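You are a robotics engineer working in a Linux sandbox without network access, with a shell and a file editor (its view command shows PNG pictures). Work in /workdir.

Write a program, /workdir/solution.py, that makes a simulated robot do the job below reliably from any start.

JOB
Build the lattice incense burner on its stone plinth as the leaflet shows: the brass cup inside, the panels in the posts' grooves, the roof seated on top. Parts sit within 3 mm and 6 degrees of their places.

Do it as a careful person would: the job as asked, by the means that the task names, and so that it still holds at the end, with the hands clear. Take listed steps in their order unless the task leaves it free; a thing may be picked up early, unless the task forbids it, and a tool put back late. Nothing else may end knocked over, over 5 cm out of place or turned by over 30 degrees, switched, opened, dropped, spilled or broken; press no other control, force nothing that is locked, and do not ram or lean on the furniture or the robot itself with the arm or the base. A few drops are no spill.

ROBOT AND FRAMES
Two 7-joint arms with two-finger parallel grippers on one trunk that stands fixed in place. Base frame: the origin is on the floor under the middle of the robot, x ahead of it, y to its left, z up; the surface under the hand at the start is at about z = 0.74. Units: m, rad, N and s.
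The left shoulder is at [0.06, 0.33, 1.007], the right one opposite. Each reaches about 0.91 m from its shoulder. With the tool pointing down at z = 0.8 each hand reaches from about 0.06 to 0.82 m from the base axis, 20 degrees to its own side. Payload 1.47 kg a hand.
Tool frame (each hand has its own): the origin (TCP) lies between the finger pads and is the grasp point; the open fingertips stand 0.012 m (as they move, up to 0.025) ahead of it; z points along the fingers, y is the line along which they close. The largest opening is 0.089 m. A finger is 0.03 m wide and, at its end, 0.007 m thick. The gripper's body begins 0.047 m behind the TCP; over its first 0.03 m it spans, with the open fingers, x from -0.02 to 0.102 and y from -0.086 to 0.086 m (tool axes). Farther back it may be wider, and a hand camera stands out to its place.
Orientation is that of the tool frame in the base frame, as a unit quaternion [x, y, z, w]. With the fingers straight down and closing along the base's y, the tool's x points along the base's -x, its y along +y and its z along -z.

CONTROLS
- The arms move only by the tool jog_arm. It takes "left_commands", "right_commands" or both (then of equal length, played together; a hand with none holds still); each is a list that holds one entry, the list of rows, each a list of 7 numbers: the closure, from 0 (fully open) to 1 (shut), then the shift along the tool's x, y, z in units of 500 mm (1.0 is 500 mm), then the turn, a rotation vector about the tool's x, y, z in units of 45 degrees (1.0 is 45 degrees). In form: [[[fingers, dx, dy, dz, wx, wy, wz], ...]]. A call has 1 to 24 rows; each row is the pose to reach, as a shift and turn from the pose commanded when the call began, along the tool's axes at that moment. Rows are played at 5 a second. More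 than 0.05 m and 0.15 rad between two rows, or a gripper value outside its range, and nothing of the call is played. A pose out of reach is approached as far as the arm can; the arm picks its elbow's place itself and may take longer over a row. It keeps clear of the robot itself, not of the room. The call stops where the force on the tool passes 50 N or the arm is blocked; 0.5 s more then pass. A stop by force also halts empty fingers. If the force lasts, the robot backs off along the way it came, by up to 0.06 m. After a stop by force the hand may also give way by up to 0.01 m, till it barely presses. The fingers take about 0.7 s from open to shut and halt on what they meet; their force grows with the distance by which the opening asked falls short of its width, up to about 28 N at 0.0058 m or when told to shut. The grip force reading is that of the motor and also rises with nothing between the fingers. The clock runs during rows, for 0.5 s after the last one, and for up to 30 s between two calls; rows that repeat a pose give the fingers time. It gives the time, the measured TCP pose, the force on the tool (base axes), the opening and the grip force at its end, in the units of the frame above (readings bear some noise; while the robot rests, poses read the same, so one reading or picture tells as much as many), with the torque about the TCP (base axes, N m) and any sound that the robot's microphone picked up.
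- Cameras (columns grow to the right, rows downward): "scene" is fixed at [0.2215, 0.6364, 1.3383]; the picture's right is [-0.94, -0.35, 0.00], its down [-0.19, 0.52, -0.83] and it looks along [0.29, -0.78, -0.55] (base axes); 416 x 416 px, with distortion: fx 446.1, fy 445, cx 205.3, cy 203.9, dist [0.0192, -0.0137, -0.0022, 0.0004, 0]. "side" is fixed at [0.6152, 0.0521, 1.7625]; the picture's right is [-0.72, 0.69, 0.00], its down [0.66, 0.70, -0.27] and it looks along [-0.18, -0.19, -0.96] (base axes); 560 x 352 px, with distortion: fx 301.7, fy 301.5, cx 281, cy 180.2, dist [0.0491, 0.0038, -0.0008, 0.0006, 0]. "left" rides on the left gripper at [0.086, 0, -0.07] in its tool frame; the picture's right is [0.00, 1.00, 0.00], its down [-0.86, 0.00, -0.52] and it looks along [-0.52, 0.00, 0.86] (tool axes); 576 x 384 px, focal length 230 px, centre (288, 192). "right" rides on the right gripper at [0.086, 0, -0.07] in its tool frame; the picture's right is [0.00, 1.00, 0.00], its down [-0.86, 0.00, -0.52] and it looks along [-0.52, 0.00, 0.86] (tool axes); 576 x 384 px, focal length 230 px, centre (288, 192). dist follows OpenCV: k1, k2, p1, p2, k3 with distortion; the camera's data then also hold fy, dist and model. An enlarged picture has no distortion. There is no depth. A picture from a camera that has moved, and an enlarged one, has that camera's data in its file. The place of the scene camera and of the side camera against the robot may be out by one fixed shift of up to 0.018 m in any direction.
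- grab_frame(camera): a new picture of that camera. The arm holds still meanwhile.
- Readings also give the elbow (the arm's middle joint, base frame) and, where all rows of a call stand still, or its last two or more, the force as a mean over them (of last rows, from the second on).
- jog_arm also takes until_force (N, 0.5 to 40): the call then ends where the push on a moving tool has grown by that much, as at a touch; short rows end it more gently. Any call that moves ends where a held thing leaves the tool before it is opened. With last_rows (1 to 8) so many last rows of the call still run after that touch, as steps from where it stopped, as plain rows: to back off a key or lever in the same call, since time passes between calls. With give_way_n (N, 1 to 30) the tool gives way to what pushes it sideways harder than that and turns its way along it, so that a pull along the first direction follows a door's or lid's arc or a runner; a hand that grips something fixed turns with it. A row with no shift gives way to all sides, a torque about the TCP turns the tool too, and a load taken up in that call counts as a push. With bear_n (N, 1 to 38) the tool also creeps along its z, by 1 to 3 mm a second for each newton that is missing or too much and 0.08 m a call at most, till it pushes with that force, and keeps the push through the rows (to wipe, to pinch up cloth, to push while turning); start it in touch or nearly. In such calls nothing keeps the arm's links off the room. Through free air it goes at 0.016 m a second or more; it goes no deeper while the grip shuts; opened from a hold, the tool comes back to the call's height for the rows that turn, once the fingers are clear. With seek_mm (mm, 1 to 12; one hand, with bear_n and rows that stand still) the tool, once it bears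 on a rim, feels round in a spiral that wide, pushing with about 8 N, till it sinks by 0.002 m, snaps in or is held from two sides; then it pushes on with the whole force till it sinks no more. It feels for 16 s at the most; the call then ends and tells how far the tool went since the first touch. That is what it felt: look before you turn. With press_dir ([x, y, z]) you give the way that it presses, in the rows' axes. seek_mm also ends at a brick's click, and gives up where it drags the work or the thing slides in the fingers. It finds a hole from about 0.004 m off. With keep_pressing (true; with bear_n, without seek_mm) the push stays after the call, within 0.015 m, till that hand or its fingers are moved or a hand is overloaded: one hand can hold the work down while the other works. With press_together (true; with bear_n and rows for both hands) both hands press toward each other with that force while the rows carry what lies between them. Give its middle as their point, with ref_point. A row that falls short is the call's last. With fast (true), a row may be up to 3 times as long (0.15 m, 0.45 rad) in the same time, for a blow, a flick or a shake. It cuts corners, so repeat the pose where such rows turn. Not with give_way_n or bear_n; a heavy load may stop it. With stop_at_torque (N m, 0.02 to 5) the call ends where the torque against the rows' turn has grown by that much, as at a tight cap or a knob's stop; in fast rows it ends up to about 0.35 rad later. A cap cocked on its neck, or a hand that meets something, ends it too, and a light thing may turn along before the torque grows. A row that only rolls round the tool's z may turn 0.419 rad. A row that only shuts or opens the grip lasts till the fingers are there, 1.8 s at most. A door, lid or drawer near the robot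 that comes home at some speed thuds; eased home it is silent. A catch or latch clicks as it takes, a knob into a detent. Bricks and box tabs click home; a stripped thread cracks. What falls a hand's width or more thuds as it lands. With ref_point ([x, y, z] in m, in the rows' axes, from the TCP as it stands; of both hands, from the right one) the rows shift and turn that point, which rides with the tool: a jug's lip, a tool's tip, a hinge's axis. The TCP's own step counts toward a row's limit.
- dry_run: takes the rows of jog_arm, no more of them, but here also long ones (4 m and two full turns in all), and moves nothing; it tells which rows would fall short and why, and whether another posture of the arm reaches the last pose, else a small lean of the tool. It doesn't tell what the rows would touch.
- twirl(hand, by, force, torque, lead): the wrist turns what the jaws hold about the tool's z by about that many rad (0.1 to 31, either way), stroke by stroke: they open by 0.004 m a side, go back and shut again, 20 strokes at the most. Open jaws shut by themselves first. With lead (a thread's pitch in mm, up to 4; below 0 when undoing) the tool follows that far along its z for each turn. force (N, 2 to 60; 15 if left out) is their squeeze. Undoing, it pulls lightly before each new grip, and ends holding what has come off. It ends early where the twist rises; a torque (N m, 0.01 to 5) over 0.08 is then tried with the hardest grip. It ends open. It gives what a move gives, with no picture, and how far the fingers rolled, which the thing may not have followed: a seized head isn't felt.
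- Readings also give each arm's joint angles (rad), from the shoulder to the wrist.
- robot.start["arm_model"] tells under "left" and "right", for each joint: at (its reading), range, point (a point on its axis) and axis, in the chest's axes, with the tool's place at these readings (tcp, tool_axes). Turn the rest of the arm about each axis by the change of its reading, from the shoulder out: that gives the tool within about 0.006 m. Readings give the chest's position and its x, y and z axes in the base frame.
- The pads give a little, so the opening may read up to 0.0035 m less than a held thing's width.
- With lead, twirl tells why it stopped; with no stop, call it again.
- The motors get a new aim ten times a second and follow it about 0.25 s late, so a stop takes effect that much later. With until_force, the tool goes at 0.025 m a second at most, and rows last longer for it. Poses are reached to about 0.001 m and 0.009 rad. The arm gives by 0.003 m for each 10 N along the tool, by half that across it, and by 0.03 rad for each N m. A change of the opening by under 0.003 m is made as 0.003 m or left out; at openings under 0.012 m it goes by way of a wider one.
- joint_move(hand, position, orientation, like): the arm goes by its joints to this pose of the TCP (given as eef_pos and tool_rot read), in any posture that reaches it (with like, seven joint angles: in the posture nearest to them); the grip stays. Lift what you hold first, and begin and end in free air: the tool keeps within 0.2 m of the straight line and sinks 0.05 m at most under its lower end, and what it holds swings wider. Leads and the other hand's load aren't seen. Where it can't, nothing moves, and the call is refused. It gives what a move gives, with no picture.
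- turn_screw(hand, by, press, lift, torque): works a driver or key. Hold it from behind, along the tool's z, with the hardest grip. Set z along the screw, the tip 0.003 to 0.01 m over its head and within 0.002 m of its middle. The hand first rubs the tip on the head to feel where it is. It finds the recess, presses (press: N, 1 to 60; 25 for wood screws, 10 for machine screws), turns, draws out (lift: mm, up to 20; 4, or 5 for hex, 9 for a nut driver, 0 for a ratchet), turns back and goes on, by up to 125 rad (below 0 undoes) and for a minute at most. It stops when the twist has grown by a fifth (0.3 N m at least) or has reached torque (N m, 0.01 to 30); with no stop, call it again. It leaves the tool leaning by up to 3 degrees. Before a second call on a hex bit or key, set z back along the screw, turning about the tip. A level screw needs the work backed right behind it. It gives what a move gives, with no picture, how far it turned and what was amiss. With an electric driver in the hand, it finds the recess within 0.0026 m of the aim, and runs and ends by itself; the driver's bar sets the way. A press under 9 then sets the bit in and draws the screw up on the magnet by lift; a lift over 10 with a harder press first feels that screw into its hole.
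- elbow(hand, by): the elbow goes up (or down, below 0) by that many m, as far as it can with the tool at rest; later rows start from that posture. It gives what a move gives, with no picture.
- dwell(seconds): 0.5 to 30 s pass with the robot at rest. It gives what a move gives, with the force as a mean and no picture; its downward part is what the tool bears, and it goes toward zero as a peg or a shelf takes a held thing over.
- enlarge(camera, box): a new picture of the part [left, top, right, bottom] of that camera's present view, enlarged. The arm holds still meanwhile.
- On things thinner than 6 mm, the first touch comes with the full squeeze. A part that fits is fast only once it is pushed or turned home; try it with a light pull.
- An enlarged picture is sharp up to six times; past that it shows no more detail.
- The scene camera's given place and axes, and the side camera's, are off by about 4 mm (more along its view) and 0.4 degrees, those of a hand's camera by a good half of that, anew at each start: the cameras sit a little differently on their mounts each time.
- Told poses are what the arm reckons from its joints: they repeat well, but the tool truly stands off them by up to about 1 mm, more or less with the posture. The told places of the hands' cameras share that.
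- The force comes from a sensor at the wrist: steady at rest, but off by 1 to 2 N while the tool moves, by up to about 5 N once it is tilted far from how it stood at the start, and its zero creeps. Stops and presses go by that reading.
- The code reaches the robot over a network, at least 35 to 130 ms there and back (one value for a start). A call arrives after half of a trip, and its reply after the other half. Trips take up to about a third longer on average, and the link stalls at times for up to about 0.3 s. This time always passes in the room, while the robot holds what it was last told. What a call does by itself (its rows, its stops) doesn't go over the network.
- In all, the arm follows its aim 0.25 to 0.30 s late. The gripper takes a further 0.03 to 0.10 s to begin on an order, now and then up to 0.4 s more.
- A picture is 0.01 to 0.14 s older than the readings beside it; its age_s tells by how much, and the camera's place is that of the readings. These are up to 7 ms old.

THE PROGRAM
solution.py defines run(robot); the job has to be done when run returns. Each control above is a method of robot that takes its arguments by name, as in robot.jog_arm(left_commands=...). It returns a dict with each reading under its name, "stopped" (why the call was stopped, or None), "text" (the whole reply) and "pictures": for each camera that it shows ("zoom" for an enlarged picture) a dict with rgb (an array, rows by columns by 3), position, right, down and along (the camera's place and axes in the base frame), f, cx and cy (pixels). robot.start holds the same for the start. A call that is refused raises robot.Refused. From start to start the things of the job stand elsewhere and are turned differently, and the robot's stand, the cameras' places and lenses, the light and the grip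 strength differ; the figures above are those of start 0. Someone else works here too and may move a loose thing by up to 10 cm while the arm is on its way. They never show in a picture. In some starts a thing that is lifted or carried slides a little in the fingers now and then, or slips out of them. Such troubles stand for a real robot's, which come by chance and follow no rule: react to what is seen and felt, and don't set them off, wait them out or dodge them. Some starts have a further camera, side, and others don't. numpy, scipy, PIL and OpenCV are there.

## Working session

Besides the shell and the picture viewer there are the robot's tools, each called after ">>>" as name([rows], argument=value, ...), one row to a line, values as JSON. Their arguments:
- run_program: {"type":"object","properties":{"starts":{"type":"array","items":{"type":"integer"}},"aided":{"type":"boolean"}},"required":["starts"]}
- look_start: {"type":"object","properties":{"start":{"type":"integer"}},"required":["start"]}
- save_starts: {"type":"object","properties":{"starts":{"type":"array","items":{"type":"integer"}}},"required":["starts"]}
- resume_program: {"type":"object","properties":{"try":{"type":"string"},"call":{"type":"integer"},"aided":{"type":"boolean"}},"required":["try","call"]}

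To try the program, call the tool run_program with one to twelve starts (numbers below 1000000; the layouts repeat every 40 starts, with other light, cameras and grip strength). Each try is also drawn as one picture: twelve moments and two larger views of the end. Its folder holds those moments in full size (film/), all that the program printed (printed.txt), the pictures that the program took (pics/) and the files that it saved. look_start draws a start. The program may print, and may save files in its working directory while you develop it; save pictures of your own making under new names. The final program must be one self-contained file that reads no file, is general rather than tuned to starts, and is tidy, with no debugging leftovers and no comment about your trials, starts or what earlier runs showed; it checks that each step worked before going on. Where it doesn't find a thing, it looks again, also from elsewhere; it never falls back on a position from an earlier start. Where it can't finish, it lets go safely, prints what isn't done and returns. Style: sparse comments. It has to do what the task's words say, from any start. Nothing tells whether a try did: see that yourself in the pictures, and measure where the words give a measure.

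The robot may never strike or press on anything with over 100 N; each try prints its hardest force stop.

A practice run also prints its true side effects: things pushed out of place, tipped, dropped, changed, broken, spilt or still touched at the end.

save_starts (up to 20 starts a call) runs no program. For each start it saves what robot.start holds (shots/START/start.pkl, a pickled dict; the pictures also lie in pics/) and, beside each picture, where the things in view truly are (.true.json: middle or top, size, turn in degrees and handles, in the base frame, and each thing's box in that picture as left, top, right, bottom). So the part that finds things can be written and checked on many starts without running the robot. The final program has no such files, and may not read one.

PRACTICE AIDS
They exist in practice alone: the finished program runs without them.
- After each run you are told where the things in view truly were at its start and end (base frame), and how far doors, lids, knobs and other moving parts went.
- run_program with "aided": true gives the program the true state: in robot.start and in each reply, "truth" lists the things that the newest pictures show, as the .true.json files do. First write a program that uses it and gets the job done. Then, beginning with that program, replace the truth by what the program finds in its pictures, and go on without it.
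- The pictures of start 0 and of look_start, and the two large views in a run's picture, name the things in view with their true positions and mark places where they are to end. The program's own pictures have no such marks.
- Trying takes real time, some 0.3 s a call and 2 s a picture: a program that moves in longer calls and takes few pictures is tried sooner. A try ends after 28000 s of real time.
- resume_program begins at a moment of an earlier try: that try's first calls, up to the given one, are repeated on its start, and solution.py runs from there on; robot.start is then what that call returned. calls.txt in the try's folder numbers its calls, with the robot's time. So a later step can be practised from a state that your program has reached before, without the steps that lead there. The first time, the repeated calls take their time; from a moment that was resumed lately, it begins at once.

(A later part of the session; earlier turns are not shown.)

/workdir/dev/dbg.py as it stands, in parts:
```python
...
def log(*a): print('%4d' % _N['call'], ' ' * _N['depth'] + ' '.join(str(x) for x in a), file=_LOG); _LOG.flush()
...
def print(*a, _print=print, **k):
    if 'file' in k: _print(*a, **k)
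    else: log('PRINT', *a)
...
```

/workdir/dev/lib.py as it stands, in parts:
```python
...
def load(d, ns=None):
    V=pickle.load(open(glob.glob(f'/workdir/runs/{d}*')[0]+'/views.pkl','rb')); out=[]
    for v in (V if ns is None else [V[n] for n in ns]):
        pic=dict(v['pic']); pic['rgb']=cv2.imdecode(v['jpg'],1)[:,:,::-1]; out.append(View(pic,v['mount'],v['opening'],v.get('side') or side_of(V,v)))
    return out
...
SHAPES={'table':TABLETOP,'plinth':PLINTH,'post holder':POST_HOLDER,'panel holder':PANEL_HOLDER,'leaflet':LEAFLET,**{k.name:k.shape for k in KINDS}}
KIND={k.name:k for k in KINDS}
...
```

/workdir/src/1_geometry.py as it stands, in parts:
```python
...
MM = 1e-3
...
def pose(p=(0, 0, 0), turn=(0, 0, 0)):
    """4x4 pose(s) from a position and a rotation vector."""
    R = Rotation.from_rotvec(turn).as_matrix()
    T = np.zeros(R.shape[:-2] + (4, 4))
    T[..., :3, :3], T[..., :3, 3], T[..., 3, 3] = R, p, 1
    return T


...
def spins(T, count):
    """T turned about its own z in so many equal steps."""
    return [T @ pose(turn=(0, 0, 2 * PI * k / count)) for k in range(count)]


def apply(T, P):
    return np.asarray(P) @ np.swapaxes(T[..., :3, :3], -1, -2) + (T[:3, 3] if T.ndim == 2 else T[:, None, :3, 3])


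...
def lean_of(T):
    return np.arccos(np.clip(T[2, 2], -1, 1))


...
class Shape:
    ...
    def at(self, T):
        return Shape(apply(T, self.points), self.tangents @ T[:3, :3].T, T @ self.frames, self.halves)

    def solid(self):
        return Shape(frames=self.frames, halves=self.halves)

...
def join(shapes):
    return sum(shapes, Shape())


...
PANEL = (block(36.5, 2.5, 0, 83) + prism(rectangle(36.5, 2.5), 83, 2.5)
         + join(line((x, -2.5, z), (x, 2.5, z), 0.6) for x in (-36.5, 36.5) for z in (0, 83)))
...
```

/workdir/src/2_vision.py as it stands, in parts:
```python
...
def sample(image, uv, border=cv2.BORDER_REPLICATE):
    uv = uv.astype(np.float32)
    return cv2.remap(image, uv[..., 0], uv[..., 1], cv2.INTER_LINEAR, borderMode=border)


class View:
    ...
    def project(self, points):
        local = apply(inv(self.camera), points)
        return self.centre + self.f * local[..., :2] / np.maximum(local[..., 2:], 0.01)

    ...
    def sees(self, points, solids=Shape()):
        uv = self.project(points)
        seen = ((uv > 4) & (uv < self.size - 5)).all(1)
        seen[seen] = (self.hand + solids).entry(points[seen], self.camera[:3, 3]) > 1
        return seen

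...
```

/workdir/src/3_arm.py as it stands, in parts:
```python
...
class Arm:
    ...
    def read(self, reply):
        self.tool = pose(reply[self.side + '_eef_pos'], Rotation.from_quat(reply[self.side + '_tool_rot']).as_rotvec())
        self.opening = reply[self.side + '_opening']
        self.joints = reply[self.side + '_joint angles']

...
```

```bash
cd /workdir; cat dev/dbg.py dev/build.sh dev/lib.py; echo ------; cat dev/g2.py; echo -----; cat dev/g1.py; ls runs | tail -40
```

```text
# ================= development only
import sys as _sys, time as _time, pickle as _pickle, traceback as _tb
DROPS = {}      # kind name -> how many of them to drop
SALT = 0
STOP_AFTER = None
np.set_printoptions(precision=2, suppress=True, linewidth=200)
_LOG = open('log.txt', 'w'); _N = dict(call=0, pic=0, fit=0, depth=0)
def log(*a): print('%4d' % _N['call'], ' ' * _N['depth'] + ' '.join(str(x) for x in a), file=_LOG); _LOG.flush()
def _p(T): return '(%.1f %.1f %.1f|%.1f %.1f)' % (*(T[:3, 3] * 1e3), np.degrees(yaw_of(T)), np.degrees(lean_of(T)))
_names = {id(v): k for k, v in dict(POST=POST, PANEL=PANEL, CUP=CUP, ROOF=ROOF, PLINTH=PLINTH).items()}
_fit = fit
def fit(views, shape, T, sigmas, solids=Shape(), frame=None):
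    R, q = _fit(views, shape, T, sigmas, solids, frame)
    who = _sys._getframe(1).f_code.co_name
    if who in ('<genexpr>', '<listcomp>'): who = _sys._getframe(2).f_code.co_name
    if who not in ('best_of', 'fitted'):
        F = T if frame is None else frame; d = inv(F) @ R @ inv(T) @ F
        log('fit', who, _names.get(id(shape), '?'), 'pic', [v.n for v in views], 'q %.2f' % q, _p(R), 'd', np.r_[d[:3, 3], turn_of(d)] * 1e3)
        _mark(views, shape, R, solids)
    return R, q
def _mark(views, shape, R, solids):
    for v, P, _t in visible(views, shape, R, solids): v.marks.append(v.project(apply(R, P)))
_vinit = View.__init__; _views = []; _cases = []
def _init(self, picture, mount, opening, side):
    _vinit(self, picture, mount, opening, side); self.n = _N['pic']; _N['pic'] += 1; self.marks = []
    _views.append(dict(n=self.n, jpg=cv2.imencode('.jpg', picture['rgb'][:, :, ::-1], [1, 97])[1], pic={k: v for k, v in picture.items() if k != 'rgb'}, mount=mount, opening=opening, side=side, marks=self.marks, call=_N['call']))
View.__init__ = _init
def _trace(cls, name, show=lambda *a: ''):
    f = getattr(cls, name)
    def g(self, *a, **k):
        log('>', name, show(self, *a)); _N['depth'] += 1
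        try: return f(self, *a, **k)
        except Trouble as e: log('! TROUBLE', e); raise
        finally: _N['depth'] -= 1
    setattr(cls, name, g)
_put = Builder.put
def _dropping_put(self, arm, goal):
    name = self.part.name
    if DROPS.get(name, 0) > 0 and self.part.tries == 1 and _N['rng'].random() < (1 if name in ('cup', 'roof') else DROPS[name] / (4 - sum(p.kind is self.part.kind for p in self.members(self.plinth)))):
        DROPS[name] -= 1; f = _N['rng'].uniform(0.1, 1.0); a = arm.aim[:2, 3]; b = (self.plinth.T @ goal @ inv(self.held))[:2, 3]
        play = arm.play
        def dropping(poses, **o):
            past = [k for k, T in enumerate(poses) if (T[:2, 3] - a) @ (b - a) / norm(b - a) ** 2 >= f]
            if not past: return play(poses, **o)
            del arm.play
            poses = (poses + poses[-1:] * 3)[:past[0] + 3]
            if len(poses) > 24: play(poses[:-24]); poses = poses[-24:]
            c = arm.commands(poses)
            for row in c[arm.side + '_commands'][0][-3:]: row[0] = max(0, 1 - (self.grip.width + .008) / OPEN)
            r = arm.call('jog_arm', **c); arm.read(r); arm.aim = arm.tool
            log('INJECTED DROP', name, '%.2f' % f, _p(arm.tool @ self.held)); raise Trouble('injected')
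        arm.play = dropping
    return _put(self, arm, goal)
Builder.put = _dropping_put
for _n in ('sight', 'survey', 'seek', 'read_grooves', 'measure_plinth', 'inspect', 'release', 'let_go', 'set_down', 'move_aside', 'park', 'examine', 'install'):
    if hasattr(Builder, _n): _trace(Builder, _n, lambda s, *a: ' '.join(str(np.round(x.joints, 1)) for x in s.arms))
def _tilt(T): return np.arctan2(T[2, 0], -T[2, 2])
_trace(Builder, 'take', lambda s, part, p: '%s %s %s tilt %.2f slope %.2f twist %.2f stretch %.3f cost %.1f -> %s tilt %.2f' % (p.arm.side, part.name, _p(p.source), _tilt(p.source @ p.grip.T), (p.source @ p.grip.T)[2, 1], p.arm.twist(p.source @ p.grip.T), p.arm.stretch(p.source @ p.grip.T), p.grip.cost, _p(p.goal), _tilt(p.goal @ p.grip.T)))
_trace(Builder, 'put', lambda s, arm, goal, *a: '%s twist %.2f stretch %.3f' % (_p(s.plinth.T @ goal), arm.twist(s.plinth.T @ goal @ inv(s.held)), arm.stretch(raised(s.plinth.T @ goal @ inv(s.held), s.part.kind.depth))))
_ff = Builder.first_feasible
def _f(self, plans, depth):
    t0 = _time.process_time(); p = _ff(self, plans, depth)
    if p and p.grip.width == 0: log('> drag push', p.arm.side, (p.goal - p.source)[:3, 3] * 1e3, 'from', _p(p.source @ p.grip.T), 'cost %.2f %.0fs' % (p.grip.cost, _time.process_time() - t0))
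    return p
Builder.first_feasible = _f
_best = Builder.best_of
def _b(self, views, shape, *a, **k):
    T, q = _best(self, views, shape, *a, **k); log('best_of', _names.get(id(shape), '?'), 'q %.2f' % q, None if T is None else _p(T), [v.n for v in views]); return T, q
Builder.best_of = _b
def _truth(name, mid):
    c = [t for t in _N.get('truth', []) if name in t['name']]
    if not c: return ''
    t = min(c, key=lambda t: norm(t['centre'] - mid))
    return 'truth minus believed %s yaw %.0f tilt %d' % ((t['centre'] - mid) * 1e3, t['yaw'], t['tilt'])
_spots = Builder.spots; _exam = Builder.examine
def _e(self, part, spot):
    _cases.append(dict(name=part.name, views=_N.get('over', list(range(6))), things=[(t.name, t.T) for t in self.known(part)], first=[(t.name, t.T) for t in self.at_first[1]], area=self.area, guess=part.T, spots=[], call=_N['call']))
    return _exam(self, part, spot)
Builder.examine = _e
def _s(self, views, part):
    _N['over'] = [v.n for v in views]
    for s in _spots(self, views, part):
        log('SPOT', s * 1e3, _truth(part.name, s)); yield s
Builder.spots = _s
_fp = find_pose
def find_pose(views, shape, clue, spot, solids, *guesses):
    t0 = _time.process_time(); r = _fp(views, shape, clue, spot, solids, *guesses); _mark(views, shape, r[0], solids)
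    _cases[-1]['spots'].append(dict(spot=spot, views=[v.n for v in views], found=r, truth=_N.get('truth')))
    log('POSE', _cases[-1]['name'], [v.n for v in views], _p(r[0]), 'q %.2f filled %.2f' % r[1:], _truth(_cases[-1]['name'], apply(r[0], shape.middle())), '%.0fs' % (_time.process_time() - t0)); return r
find_pose.__name__ = 'fitted'
_play = Arm.play
def _pl(self, poses, **o):
    r = _play(self, poses, **o)
    e = inv(poses[-1]) @ self.tool
    if r or o or norm(e[:3, 3]) > .002 or norm(turn_of(e)) > .02:
        log('move', self.side, o, 'to', _p(poses[-1]), 'err', (self.tool[:3, 3] - poses[-1][:3, 3]) * 1e3, '%.0f mrad' % (norm(turn_of(e)) * 1e3), 'open %.1f' % (self.opening * 1e3), np.round(self.joints, 1) if norm(e[:3, 3]) > .01 and not o else '', (r or '')[:110].replace('the force on the tool changed by as much as was asked', 'TOUCH').split('; the comm')[0])
    return r
Arm.play = _pl
class _Robot:
    def __init__(s, r): s.r, s.start, s.Refused = r, r.start, r.Refused
    def __getattr__(s, n):
        def f(**k):
            _N['call'] += 1; rep = getattr(s.r, n)(**k)
            if n == 'dry_run':
                if 'short' in rep['text']: log('DRY', rep['text'][:200].replace('\n', ' '))
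                return rep
            if n == 'joint_move': log('JOINT_MOVE', k['hand'], np.array(rep[k['hand'] + '_joint angles']))
            for l in rep['text'].split('\n'):
                if l and not l.startswith(('left', 'right', 'chest', 'time', 'truth', 'stopped')) and n == 'jog_arm': log('TEXT', l[:200])
            if rep.get('truth'):
                _N['truth'] = rep['truth']
                if _B and _B[0].held is not None and n == 'enlarge' and k['camera'] == _B[0].arm.side and _sys._getframe(3).f_code.co_name == 'sight':
                    b = _B[0]; T = b.arm.tool @ b.held; s_ = _truth(b.part.name, apply(T, b.part.kind.middle))
                    if s_ != _N.get('tag'): log('TRUTH', b.part.name, s_, _p(T))
                    _N['tag'] = s_
            return rep
        return f
_cal = Arm.calibrate
def _ca(self):
    old = self.mount; _cal(self); d = inv(old) @ self.mount; log('CALIB', self.side, self.calibrated, np.r_[d[:3, 3], turn_of(d)] * 1e3)
Arm.calibrate = _ca
_mp = Builder.measure_plinth
def _m(self, arm):
    if RECAL and not hasattr(arm, 'again'): arm.again = True; arm.calibrated = False
    _mp(self, arm)
Builder.measure_plinth = _m
RECAL = False
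_loc = Builder.locate
def _l(self, arm, part, *a, **k):
    try: _loc(self, arm, part, *a, **k)
    finally: log('LOCATE', part.name, _truth(part.name, part.middle()), _p(part.T))
Builder.locate = _l
_chk = Builder.check_seat
def _c(self, views, part, rise):
    r = _chk(self, views, part, rise); log('SEAT', part.name, r, 'fault %.2f' % self.fault(part), _truth(part.name, part.middle())); return r
Builder.check_seat = _c
_choose = Builder.choose
def _ch(self, kind):
    if STOP_AFTER and KINDS.index(kind) > [k.name for k in KINDS].index(STOP_AFTER): raise Trouble('dev stop')
    return _choose(self, kind)
Builder.choose = _ch
_run = run; _binit = Builder.__init__; _B = []
def _bi(self, robot): _binit(self, robot); _B.append(self)
Builder.__init__ = _bi
def print(*a, _print=print, **k):
    if 'file' in k: _print(*a, **k)
    else: log('PRINT', *a)
def run(robot):
    t0 = _time.process_time(); _N['rng'] = np.random.default_rng(SALT + int(robot.start['pictures']['scene']['rgb'][::7, ::7].sum()))
    try: _run(_Robot(robot))
    except Exception: log(_tb.format_exc())
    for p in _B[0].parts: log('end', p.name, _p(p.T), p.base is _B[0].plinth and 'fault %.2f' % _B[0].fault(p), 'tries', p.tries)
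    log('cpu %.0f' % (_time.process_time() - t0))
    _pickle.dump(_views, open('views.pkl', 'wb')); _pickle.dump(_cases, open('cases.pkl', 'wb'))
#!/bin/sh
# build.sh final | build.sh ['DROPS = {...}; SALT = 1; STOP_AFTER = "post"']
cd /workdir
if [ "$1" = final ]; then cat src/*.py > solution.py; else cat src/*.py dev/dbg.py > solution.py; echo "$1" >> solution.py; fi
python -c "import ast;ast.parse(open('solution.py').read())"
import glob, pickle, time, sys, json
exec(''.join(open(f).read() for f in sorted(glob.glob('/workdir/src/*.py'))))
np.set_printoptions(precision=3, suppress=True, linewidth=220)
def overlay(view, shape, T, solids=Shape(), zoom=1, img=None, col=(0,255,0)):
    if img is None: img = cv2.resize(np.clip(view.image,0,255).astype(np.uint8)[:,:,::-1], None, fx=zoom, fy=zoom, interpolation=cv2.INTER_CUBIC).copy()
    for v, P, _ in visible([view], shape, T, solids):
        for u in (view.project(apply(T, P)) + .5) * zoom - .5: cv2.circle(img, tuple(np.round(u*16).astype(int)), 12, col, -1, cv2.LINE_AA, 4)
    return img
def montage(ims, cols, out='/tmp/m.png', scale=1):
    ims = [cv2.resize(i, (int(576*scale), int(384*scale)), interpolation=cv2.INTER_AREA) for i in ims]
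    while len(ims) % cols: ims.append(0*ims[0])
    cv2.imwrite(out, np.vstack([np.hstack(ims[i:i+cols]) for i in range(0, len(ims), cols)]))
import re
def load(d, ns=None):
    V=pickle.load(open(glob.glob(f'/workdir/runs/{d}*')[0]+'/views.pkl','rb')); out=[]
    for v in (V if ns is None else [V[n] for n in ns]):
        pic=dict(v['pic']); pic['rgb']=cv2.imdecode(v['jpg'],1)[:,:,::-1]; out.append(View(pic,v['mount'],v['opening'],v.get('side') or side_of(V,v)))
    return out
def surveyed(d):
    P=[[float(x) for x in re.search(r'\((\S+) (\S+) (\S+)\|(\S+)',l).groups()] for l in open(glob.glob(f'/workdir/runs/{d}*')[0]+'/log.txt') if 'best_of' in l][:5]
    return [upright(np.array(p[:3])*MM,np.radians(p[3])) for p in P]
SHAPES={'table':TABLETOP,'plinth':PLINTH,'post holder':POST_HOLDER,'panel holder':PANEL_HOLDER,'leaflet':LEAFLET,**{k.name:k.shape for k in KINDS}}
KIND={k.name:k for k in KINDS}
class Fake: pass
def case(d,k):
    """builder with the state of the k-th search of a run"""
    dd=glob.glob(f'/workdir/runs/{d}*')[0]; c=pickle.load(open(dd+'/cases.pkl','rb'))[k]
    r=Fake(); r.start=pickle.load(open('/workdir/shots/%d/start.pkl'%(int(dd.split('start')[1])%40),'rb')); B=Builder(r)
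    B.things=[Thing(n,SHAPES[n],T,KIND.get(n)) for n,T in c['things']]; B.plinth=B.things[0]
    part=Thing(c['name'],SHAPES[c['name']],c['guess'],KIND[c['name']]); B.things.append(part); B.parts=[t for t in B.things if t.kind]
    B.area=c['area']; B.at_first=load(d,range(len(c['views']))),[Thing(n,SHAPES[n],T) for n,T in c['first']]
    return B,part,c

def side_of(V,v):
    if not (v['mount']==np.eye(4)).all():
        first=[]
        for w in V:
            if not (w['mount']==np.eye(4)).all() and not any((w['mount']==f).all() for f in first): first.append(w['mount'])
        return 'right' if (v['mount']==first[0]).all() else 'left'
    return 'left' if v['n']<3 else 'right'
------
exec(open('/workdir/dev/lib.py').read())
def strips(hx,hy,us,H,n):
    z=np.arange(4,H-3,.5); out=[]
    for k,S in enumerate(spins(pose(),n)):
        for s in (-1,1):
            out.append([apply(S,np.c_[np.full(len(z),s*u),np.full(len(z),hy),z]*MM) for u in us])
    return np.array(out)
STR={'post':strips(10,10,(5.5,6.5,7.5),102,4),'panel':strips(36.5,2.5,(27,28.5,30),83,2)}
def grain(views,name,T,solids):
    L=STR[name]; P=apply(T,L.reshape(-1,3)); solids=solids+KIND[name].shape.at(T); total=0; wt=0
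    for v in views:
        uv=v.project(P); rgb=np.log(sample(v.image,uv[None])[0]+8)
        tone=(rgb[:,0]-rgb[:,2] if MODE==0 else rgb[:,1] if MODE==1 else rgb[:,0]-rgb[:,1]).reshape(L.shape[:3]).mean(1)
        seen=v.sees(P,solids).reshape(L.shape[:3]).all(1)
        wide=norm(uv.reshape(*L.shape[:3],2)[:,0]-uv.reshape(*L.shape[:3],2)[:,2],axis=2)>1.5
        seen=ndimage.minimum_filter1d(seen&wide,9).astype(float)
        d=(tone-ndimage.gaussian_filter1d(tone*seen,SIG)/(ndimage.gaussian_filter1d(seen,SIG)+1e-6))
        total=total+np.clip(d,-CL,CL)*seen; wt=wt+seen
    return total/np.maximum(wt,1)
C=[]
for dd in sorted(glob.glob('/workdir/runs/02[345]*')):
    d=dd.split('/')[-1]
    for k,c in enumerate(pickle.load(open(dd+'/cases.pkl','rb'))):
        if c['name'] in STR and c['spots'] and c['spots'][0]['found'][1]>.55:
            sp=c['spots'][0]; T=sp['found'][0]; kind=KIND[c['name']]; m=apply(T,kind.middle)
            t=min([t for t in sp['truth'] if c['name'] in t['name'] and 'holder' not in t['name']],key=lambda t:norm(t['centre']-m))
            if abs(np.degrees(lean_of(T))-t['tilt'])>abs(180-np.degrees(lean_of(T))-t['tilt']): T=T@kind.flips[1]
            C.append((d,k,c['name'],T,t['tilt'],load(d,sp['views']),join(SHAPES[n].at(X) for n,X in c['things']).solid()))
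def corr(a,b): return (a*b).sum()/np.sqrt((a*a*(b!=0)).sum()*(b*b*(a!=0)).sum()+1e-9)
for MODE,SIG,CL in ((0,8,.08),(1,8,.08),(2,8,.05),(0,5,.05),(1,5,.05)):
  for name in STR:
    cs=[c for c in C if c[2]==name]; kind=KIND[name]
    G=[[[grain(c[5],name,S,c[6]) for S in spins(c[3]@f,kind.turns)] for f in kind.flips] for c in cs]
    refs=[i for i,c in enumerate(cs) if c[4]<10]; R=[]
    for i,c in enumerate(cs):
        for r in refs:
            if r!=i:
                a,b=[max(corr(G[r][0][0],g) for g in gs) for gs in G[i]]
                R.append((a,b,abs(c[4]-90)>4,i,r))
    R=np.array(R); K=R[R[:,2]>0]; U=R[R[:,2]==0]
    agree=np.mean([max(np.mean(U[U[:,3]==i,0]>U[U[:,3]==i,1]),np.mean(U[U[:,3]==i,0]<U[U[:,3]==i,1])) for i in set(U[:,3])])
    print(MODE,SIG,name,len(cs),len(refs),'known right %.3f'%(K[:,0]>K[:,1]).mean(),'true',np.percentile(K[:,0],[5,50]),'false',np.percentile(K[:,1],[50,95]),'| flat agree %.3f'%agree,np.percentile(U[:,:2].max(1),[5,50]),np.percentile(U[:,:2].min(1),[50,95]))
-----
exec(open('/workdir/dev/lib.py').read())
# unwrap faces of located parts
def located(d,name):
    out=[]
    for l in open(glob.glob(f'/workdir/runs/{d}*')[0]+'/log.txt'):
        m=re.search(r'fit (locate|measure_held) %s pic \[(.*?)\] q (\S+) \((\S+) (\S+) (\S+)\|(\S+) (\S+)\)'%name,l)
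        if m and float(m[8])<1: out.append((m[2],float(m[3]),upright(np.array([float(m[k]) for k in (4,5,6)])*MM,np.radians(float(m[7])))))
    best={}
    for n,q,T in out:
        if q>best.get(n,(0.5,))[0]: best[n]=(q,T)
    return [(int(k),T) for n,(q,T) in best.items() for k in n.split(',')]
def unwrap(v,shape,T,h,hy,H):
    tiles=[]
    for k,S in enumerate(spins(pose(),4)):
        a,b=(h,hy) if k%2==0 else (hy,h)
        if b<3: continue
        u,z=np.meshgrid(np.arange(-b,b,.5),np.arange(H,0,-.5)); P=apply(T@S,np.c_[np.full(u.size,a),u.ravel(),z.ravel()]*MM)
        im=sample(v.image,v.project(P).reshape(*u.shape,2))*v.sees(P,shape.at(T)).reshape(*u.shape,1)
        tiles+= [im,np.full((len(im),2,3),255)]
    return np.hstack(tiles)
if __name__=='__main__':
    d=sys.argv[1]; rows=[]
    for name,sh,dims,n in (('POST',POST,(10,10,102),9),('PANEL',PANEL,(36.5,2.5,83),5)):
        L=located(d,name); V=load(d,[n_ for n_,_ in L]); ims=[unwrap(v,sh,T,*dims) for v,(_,T) in zip(V,L)]
        ims=[i for i in ims if (i.sum(2)>0).mean()>.2][:n*2]
        for r in (ims[:n],ims[n:]):
            if r: im=np.hstack(r); rows.append(np.pad(im,((0,4),(0,1560-im.shape[1]),(0,0))))
    cv2.imwrite('/tmp/m.png',np.clip(np.vstack(rows)[:,:,::-1]*1.4,0,255))
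018_start26
019_start1
019_start26
020_start10
020_start11
020_start12
020_start14
020_start15
020_start2
020_start3
020_start4
020_start5
020_start6
020_start7
020_start9
021_start5
022_start17
022_start18
022_start22
022_start23
023_start18
023_start19
023_start22
023_start24
023_start25
023_start27
024_start19
024_start20
024_start28
024_start29
024_start31
024_start32
024_start34
024_start35
025_start25
025_start27
025_start3
025_start37
025_start38
025_start39
```

View /workdir/start0/pics/000_scene.png

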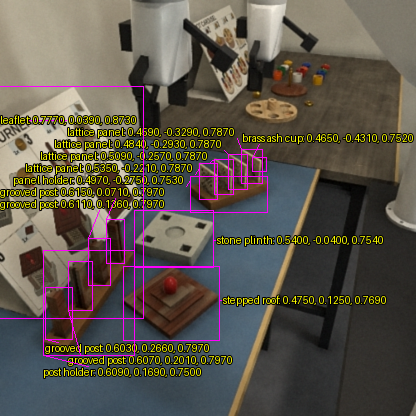

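```bash
cd /workdir; python - <<'E'
import pickle,glob
for dd in sorted(glob.glob('runs/02[2345]*')):
    try:
        V=pickle.load(open(dd+'/views.pkl','rb')); C=pickle.load(open(dd+'/cases.pkl','rb'))
        print(dd,len(V),len(C),max([max(s['views']) for c in C for s in c['spots']],default=-1))
    except Exception as e: print(dd,e)
E
```

```text
runs/022_start17 289 10 287
runs/022_start18 84 2 83
runs/022_start22 136 7 134
runs/022_start23 272 9 270
runs/023_start18 253 6 235
runs/023_start19 12 0 -1
runs/023_start22 267 11 266
runs/023_start24 291 10 274
runs/023_start25 124 3 88
runs/023_start27 155 5 153
runs/024_start19 180 0 -1
runs/024_start20 194 1 32
runs/024_start28 180 0 -1
runs/024_start29 180 0 -1
runs/024_start31 180 0 -1
runs/024_start32 242 9 177
runs/024_start34 188 0 -1
runs/024_start35 196 2 178
runs/025_start25 384 19 366
runs/025_start27 408 20 390
runs/025_start3 380 17 362
runs/025_start37 18 0 -1
runs/025_start38 255 11 253
runs/025_start39 60 2 58
```

```bash
cd /workdir; sed -i "s#glob.glob(f'/workdir/runs/{d}\*')\[0\]#sorted(glob.glob(f'/workdir/runs/{d}*'))[0]#g" dev/*.py; grep -n "runs/{d}" dev/*.py | cut -c1-150; time python dev/g2.py
```

```text
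dev/g1.py:5:    for l in open(sorted(glob.glob(f'/workdir/runs/{d}*'))[0]+'/log.txt'):
dev/lib.py:15:    V=pickle.load(open(sorted(glob.glob(f'/workdir/runs/{d}*'))[0]+'/views.pkl','rb')); out=[]
dev/lib.py:20:    P=[[float(x) for x in re.search(r'\((\S+) (\S+) (\S+)\|(\S+)',l).groups()] for l in open(sorted(glob.glob(f'/workdir/runs/{d}*'))[0]
dev/lib.py:27:    dd=sorted(glob.glob(f'/workdir/runs/{d}*'))[0]; c=pickle.load(open(dd+'/cases.pkl','rb'))[k]
0 8 post 47 24 known right 0.632 true [-0.121  0.024] false [-0.     0.164] | flat agree 0.601 [-0.054  0.08 ] [-0.017  0.235]
0 8 panel 39 8 known right 0.608 true [-0.102  0.136] false [0.091 0.27 ] | flat agree 0.812 [0.025 0.177] [0.028 0.446]
1 8 post 47 24 known right 0.605 true [-0.101  0.038] false [0.025 0.168] | flat agree 0.615 [-0.085  0.071] [-0.021  0.147]
1 8 panel 39 8 known right 0.659 true [-0.09   0.154] false [0.068 0.289] | flat agree 0.750 [0.064 0.199] [0.019 0.406]
2 8 post 47 24 known right 0.604 true [-0.144  0.032] false [-0.004  0.19 ] | flat agree 0.604 [-0.053  0.095] [-0.009  0.281]
2 8 panel 39 8 known right 0.648 true [-0.12   0.127] false [0.072 0.203] | flat agree 0.750 [0.03  0.182] [0.022 0.393]
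0 5 post 47 24 known right 0.695 true [-0.098  0.032] false [-0.008  0.122] | flat agree 0.597 [-0.05  0.07] [-0.009  0.143]
0 5 panel 39 8 known right 0.676 true [-0.092  0.137] false [0.095 0.25 ] | flat agree 0.820 [0.058 0.211] [0.037 0.432]
1 5 post 47 24 known right 0.618 true [-0.107  0.029] false [0.012 0.125] | flat agree 0.625 [-0.067  0.057] [-0.021  0.087]
1 5 panel 39 8 known right 0.744 true [-0.087  0.177] false [0.036 0.269] | flat agree 0.812 [0.08  0.229] [0.011 0.337]
real	1m20.316s
user	1m11.277s
sys	0m8.652s
```

```bash
cd /workdir; cat > dev/g3.py <<'E'
exec(open('/workdir/dev/lib.py').read())
def unwrap(views,shape,T,h,hy,H,solids):
    tiles=[]
    for k,S in enumerate(spins(pose(),4)):
        a,b=(h,hy) if k%2==0 else (hy,h)
        if b<3: continue
        u,z=np.meshgrid(np.arange(-b,b,.5),np.arange(H,0,-.5)); P=apply(T@S,np.c_[np.full(u.size,a),u.ravel(),z.ravel()]*MM)
        best=np.zeros((*u.shape,3)); score=0
        for v in views:
            seen=v.sees(P,shape.at(T)+solids).reshape(*u.shape,1); uv=v.project(P).reshape(*u.shape,2)
            area=abs(np.cross(uv[0,-1]-uv[0,0],uv[-1,0]-uv[0,0]))*seen.mean()
            if area>score: score=area; best=sample(v.image,uv)*seen
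        m=best[best.sum(2)>0].mean() if score else 1
        tiles+= [best/m*80,np.full((len(best),2,3),255)]
    return np.hstack(tiles+[np.full((len(best),8,3),128)])
name=sys.argv[1]; ims=[]; lab=[]
for dd in sorted(glob.glob('/workdir/runs/02[345]*')):
    d=dd.split('/')[-1]
    for k,c in enumerate(pickle.load(open(dd+'/cases.pkl','rb'))):
        if c['name']==name and c['spots'] and c['spots'][0]['found'][1]>.55:
            sp=c['spots'][0]; T=sp['found'][0]; kind=KIND[name]; m=apply(T,kind.middle)
            t=min([t for t in sp['truth'] if name in t['name'] and 'holder' not in t['name']],key=lambda t:norm(t['centre']-m))
            if abs(np.degrees(lean_of(T))-t['tilt'])>abs(180-np.degrees(lean_of(T))-t['tilt']): T=T@kind.flips[1]
            im=unwrap(load(d,sp['views']),kind.shape,T,*((10,10,102) if name=='post' else (36.5,2.5,83)),join(SHAPES[n].at(X) for n,X in c['things']).solid())
            im=np.clip(im[:,:,::-1],0,255).astype(np.uint8).copy(); cv2.putText(im,'%s:%d %d'%(d[2:3]+d[9:],k,t['tilt']),(2,12),0,.45,(255,255,255),1); ims.append(im)
            if len(ims)>=int(sys.argv[2]): break
    if len(ims)>=int(sys.argv[2]): break
n=8 if name=='post' else 5
while len(ims)%n: ims.append(0*ims[0])
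cv2.imwrite('/tmp/m.png',np.vstack([np.hstack(ims[i:i+n]) for i in range(0,len(ims),n)]))
E
python dev/g3.py post 40
```

```text
/workdir/dev/g3.py:11: DeprecationWarning: Arrays of 2-dimensional vectors are deprecated. Use arrays of 3-dimensional vectors instead. (deprecated in NumPy 2.0)
  area=abs(np.cross(uv[0,-1]-uv[0,0],uv[-1,0]-uv[0,0]))*seen.mean()
```

View /tmp/m.png

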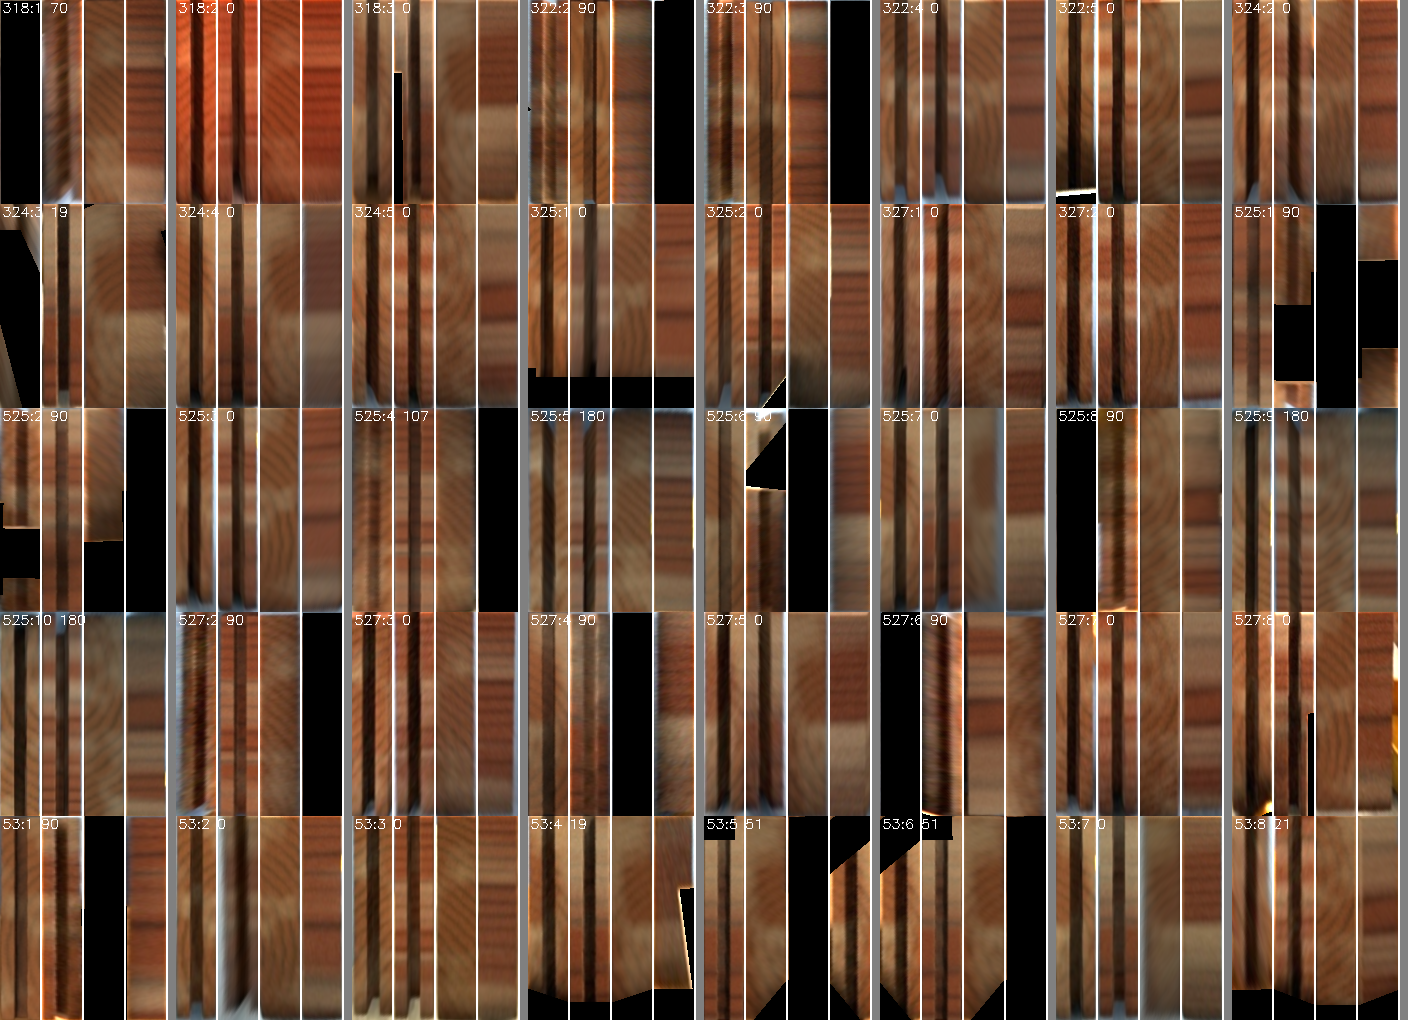

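```bash
cd /workdir; python dev/g3.py panel 30 2>/dev/null
```

```text
(no output)
```

View /tmp/m.png

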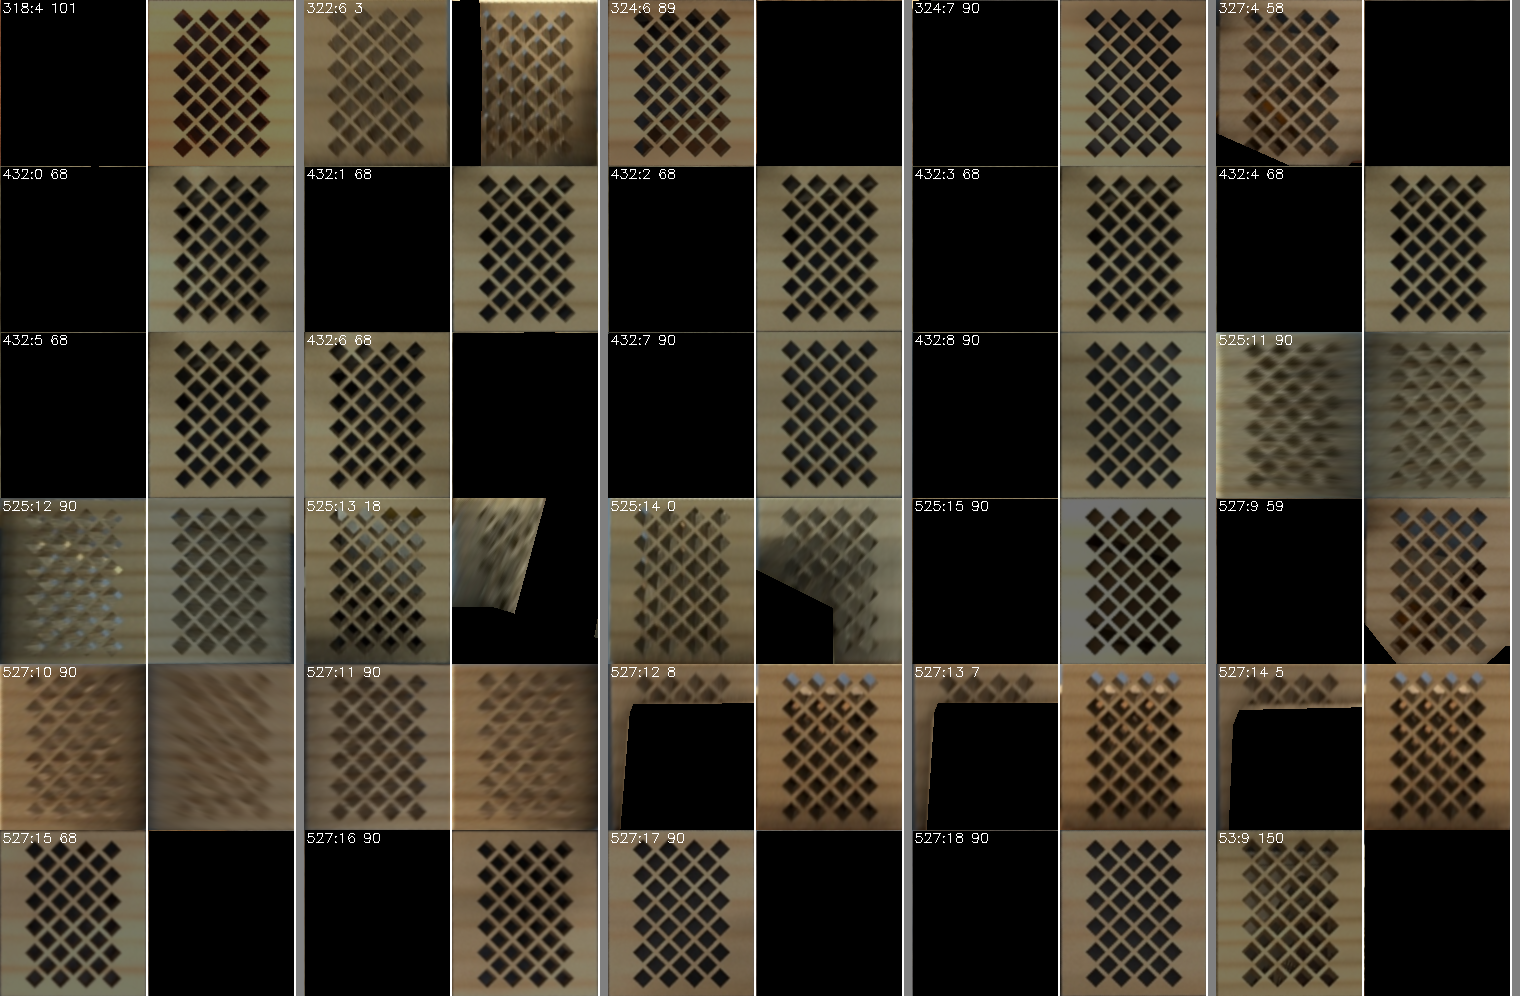

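```bash
cd /workdir; cat > dev/g4.py <<'E'
exec(open('/workdir/dev/lib.py').read())
ims=[]
for dd in sorted(glob.glob('/workdir/runs/02[2345]*')):
    d=dd.split('/')[-1]
    for k,c in enumerate(pickle.load(open(dd+'/cases.pkl','rb'))):
        if c['name']=='panel' and c['spots'] and c['spots'][0]['found'][1]>.55 and not (d=='024_start32' and k in (1,2,3,4,5)):
            sp=c['spots'][0]; T=sp['found'][0]; kind=panel; m=apply(T,kind.middle)
            if not sp.get('truth'): continue
            t=min([t for t in sp['truth'] if 'panel' in t['name'] and 'holder' not in t['name']],key=lambda t:norm(t['centre']-m))
            if abs(np.degrees(lean_of(T))-t['tilt'])>abs(180-np.degrees(lean_of(T))-t['tilt']): T=T@kind.flips[1]
            try: views=load(d,sp['views'])
            except Exception as e: print(d,e); continue
            solids=join(SHAPES[n].at(X) for n,X in c['things']).solid()+PANEL.at(T)
            for f,S in enumerate(spins(T,2)):
                u,z=np.meshgrid(np.arange(-36.25,36.5,.5),np.arange(82.75,0,-.5)); P=apply(S,np.c_[-u.ravel(),np.full(u.size,2.5),z.ravel()]*MM)
                tot=0;W=0
                for v in views:
                    seen=v.sees(P,solids).reshape(*u.shape); uv=v.project(P).reshape(*u.shape,2)
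                    a,b=uv[0,-1]-uv[0,0],uv[-1,0]-uv[0,0]; area=abs(a[0]*b[1]-a[1]*b[0])
                    ray=v.camera[:3,3]-m; co=ray@S[:3,1]/norm(ray)
                    if co>.45 and seen.mean()>.7: tot=tot+np.log(sample(v.image,uv)+8)*area; W+=area
                if W:
                    im=tot/W; g=im[...,0]*0.0+im[...,1]*.5+im[...,2]*.5-im[...,0]*.6; g=g-ndimage.gaussian_filter1d(g,14,axis=0); g=ndimage.gaussian_filter1d(g,2,axis=1)
                    g=np.clip(128+g*2500,0,255).astype(np.uint8); g[:,30:-30]=np.clip((im[:,30:-30,1]-im[...,1].mean())*100+128,0,255)
                    g=np.pad(np.dstack([g]*3),((16,2),(2,2),(0,0))).copy(); cv2.putText(g,'%s:%d %d f%d'%(d[2:3]+d[9:],k,t['tilt'],f),(2,12),0,.45,(255,255,255),1); ims.append(g)
n=10
while len(ims)%n: ims.append(0*ims[0])
cv2.imwrite('/tmp/m.png',np.vstack([np.hstack(ims[i:i+n]) for i in range(0,len(ims),n)]))
E
python dev/g4.py; python - <<'E'
import json,glob
f=sorted(glob.glob('/workdir/shots/0/pics/*true.json'))[0]; print(open(f).read()[:1500])
E
```

```text
{"time_s": 0.0, "things": [{"name": "brass ash cup", "centre": [0.465, -0.431, 0.752], "size": [0.04, 0.04, 0.024], "yaw": 90.0, "tilt": 0, "foot_top_z": [0.74, 0.764]}, {"name": "grooved post", "centre": [0.603, 0.266, 0.797], "size": [0.02, 0.02, 0.102], "yaw": -86.0, "tilt": 0, "foot_top_z": [0.746, 0.848], "box": [379, 166, 412, 201]}, {"name": "grooved post", "centre": [0.607, 0.201, 0.797], "size": [0.02, 0.02, 0.102], "yaw": 4.0, "tilt": 0, "foot_top_z": [0.746, 0.848], "box": [345, 168, 371, 203]}, {"name": "grooved post", "centre": [0.611, 0.136, 0.797], "size": [0.02, 0.02, 0.102], "yaw": -86.0, "tilt": 0, "foot_top_z": [0.746, 0.848], "box": [313, 170, 331, 205]}, {"name": "grooved post", "centre": [0.615, 0.071, 0.797], "size":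 [0.02, 0.02, 0.102], "yaw": -176.0, "tilt": 0, "foot_top_z": [0.746, 0.848], "box": [279, 171, 291, 207]}, {"name": "lattice panel", "centre": [0.535, -0.221, 0.787], "size": [0.073, 0.005, 0.083], "yaw": -35.0, "tilt": 0, "foot_top_z": [0.746, 0.829], "box": [89, 120, 129, 169]}, {"name": "lattice panel", "centre": [0.509, -0.257, 0.787], "size": [0.073, 0.005, 0.083], "yaw": -35.0, "tilt": 0, "foot_top_z": [0.746, 0.829], "box": [59, 105, 101, 155]}, {"name": "lattice panel", "centre": [0.484, -0.293, 0.787], "size": [0.073, 0.005, 0.083], "yaw": -35.0, "tilt": 0, "foot_top_z": [0.746, 0.829], "box": [26, 88, 72, 139]}, {"name": "lattice panel", "centre": [0.459, -0.329, 0.787], "size": [0.073, 0.005, 0.083], "yaw": -35.0, "tilt": 0, "foo
```

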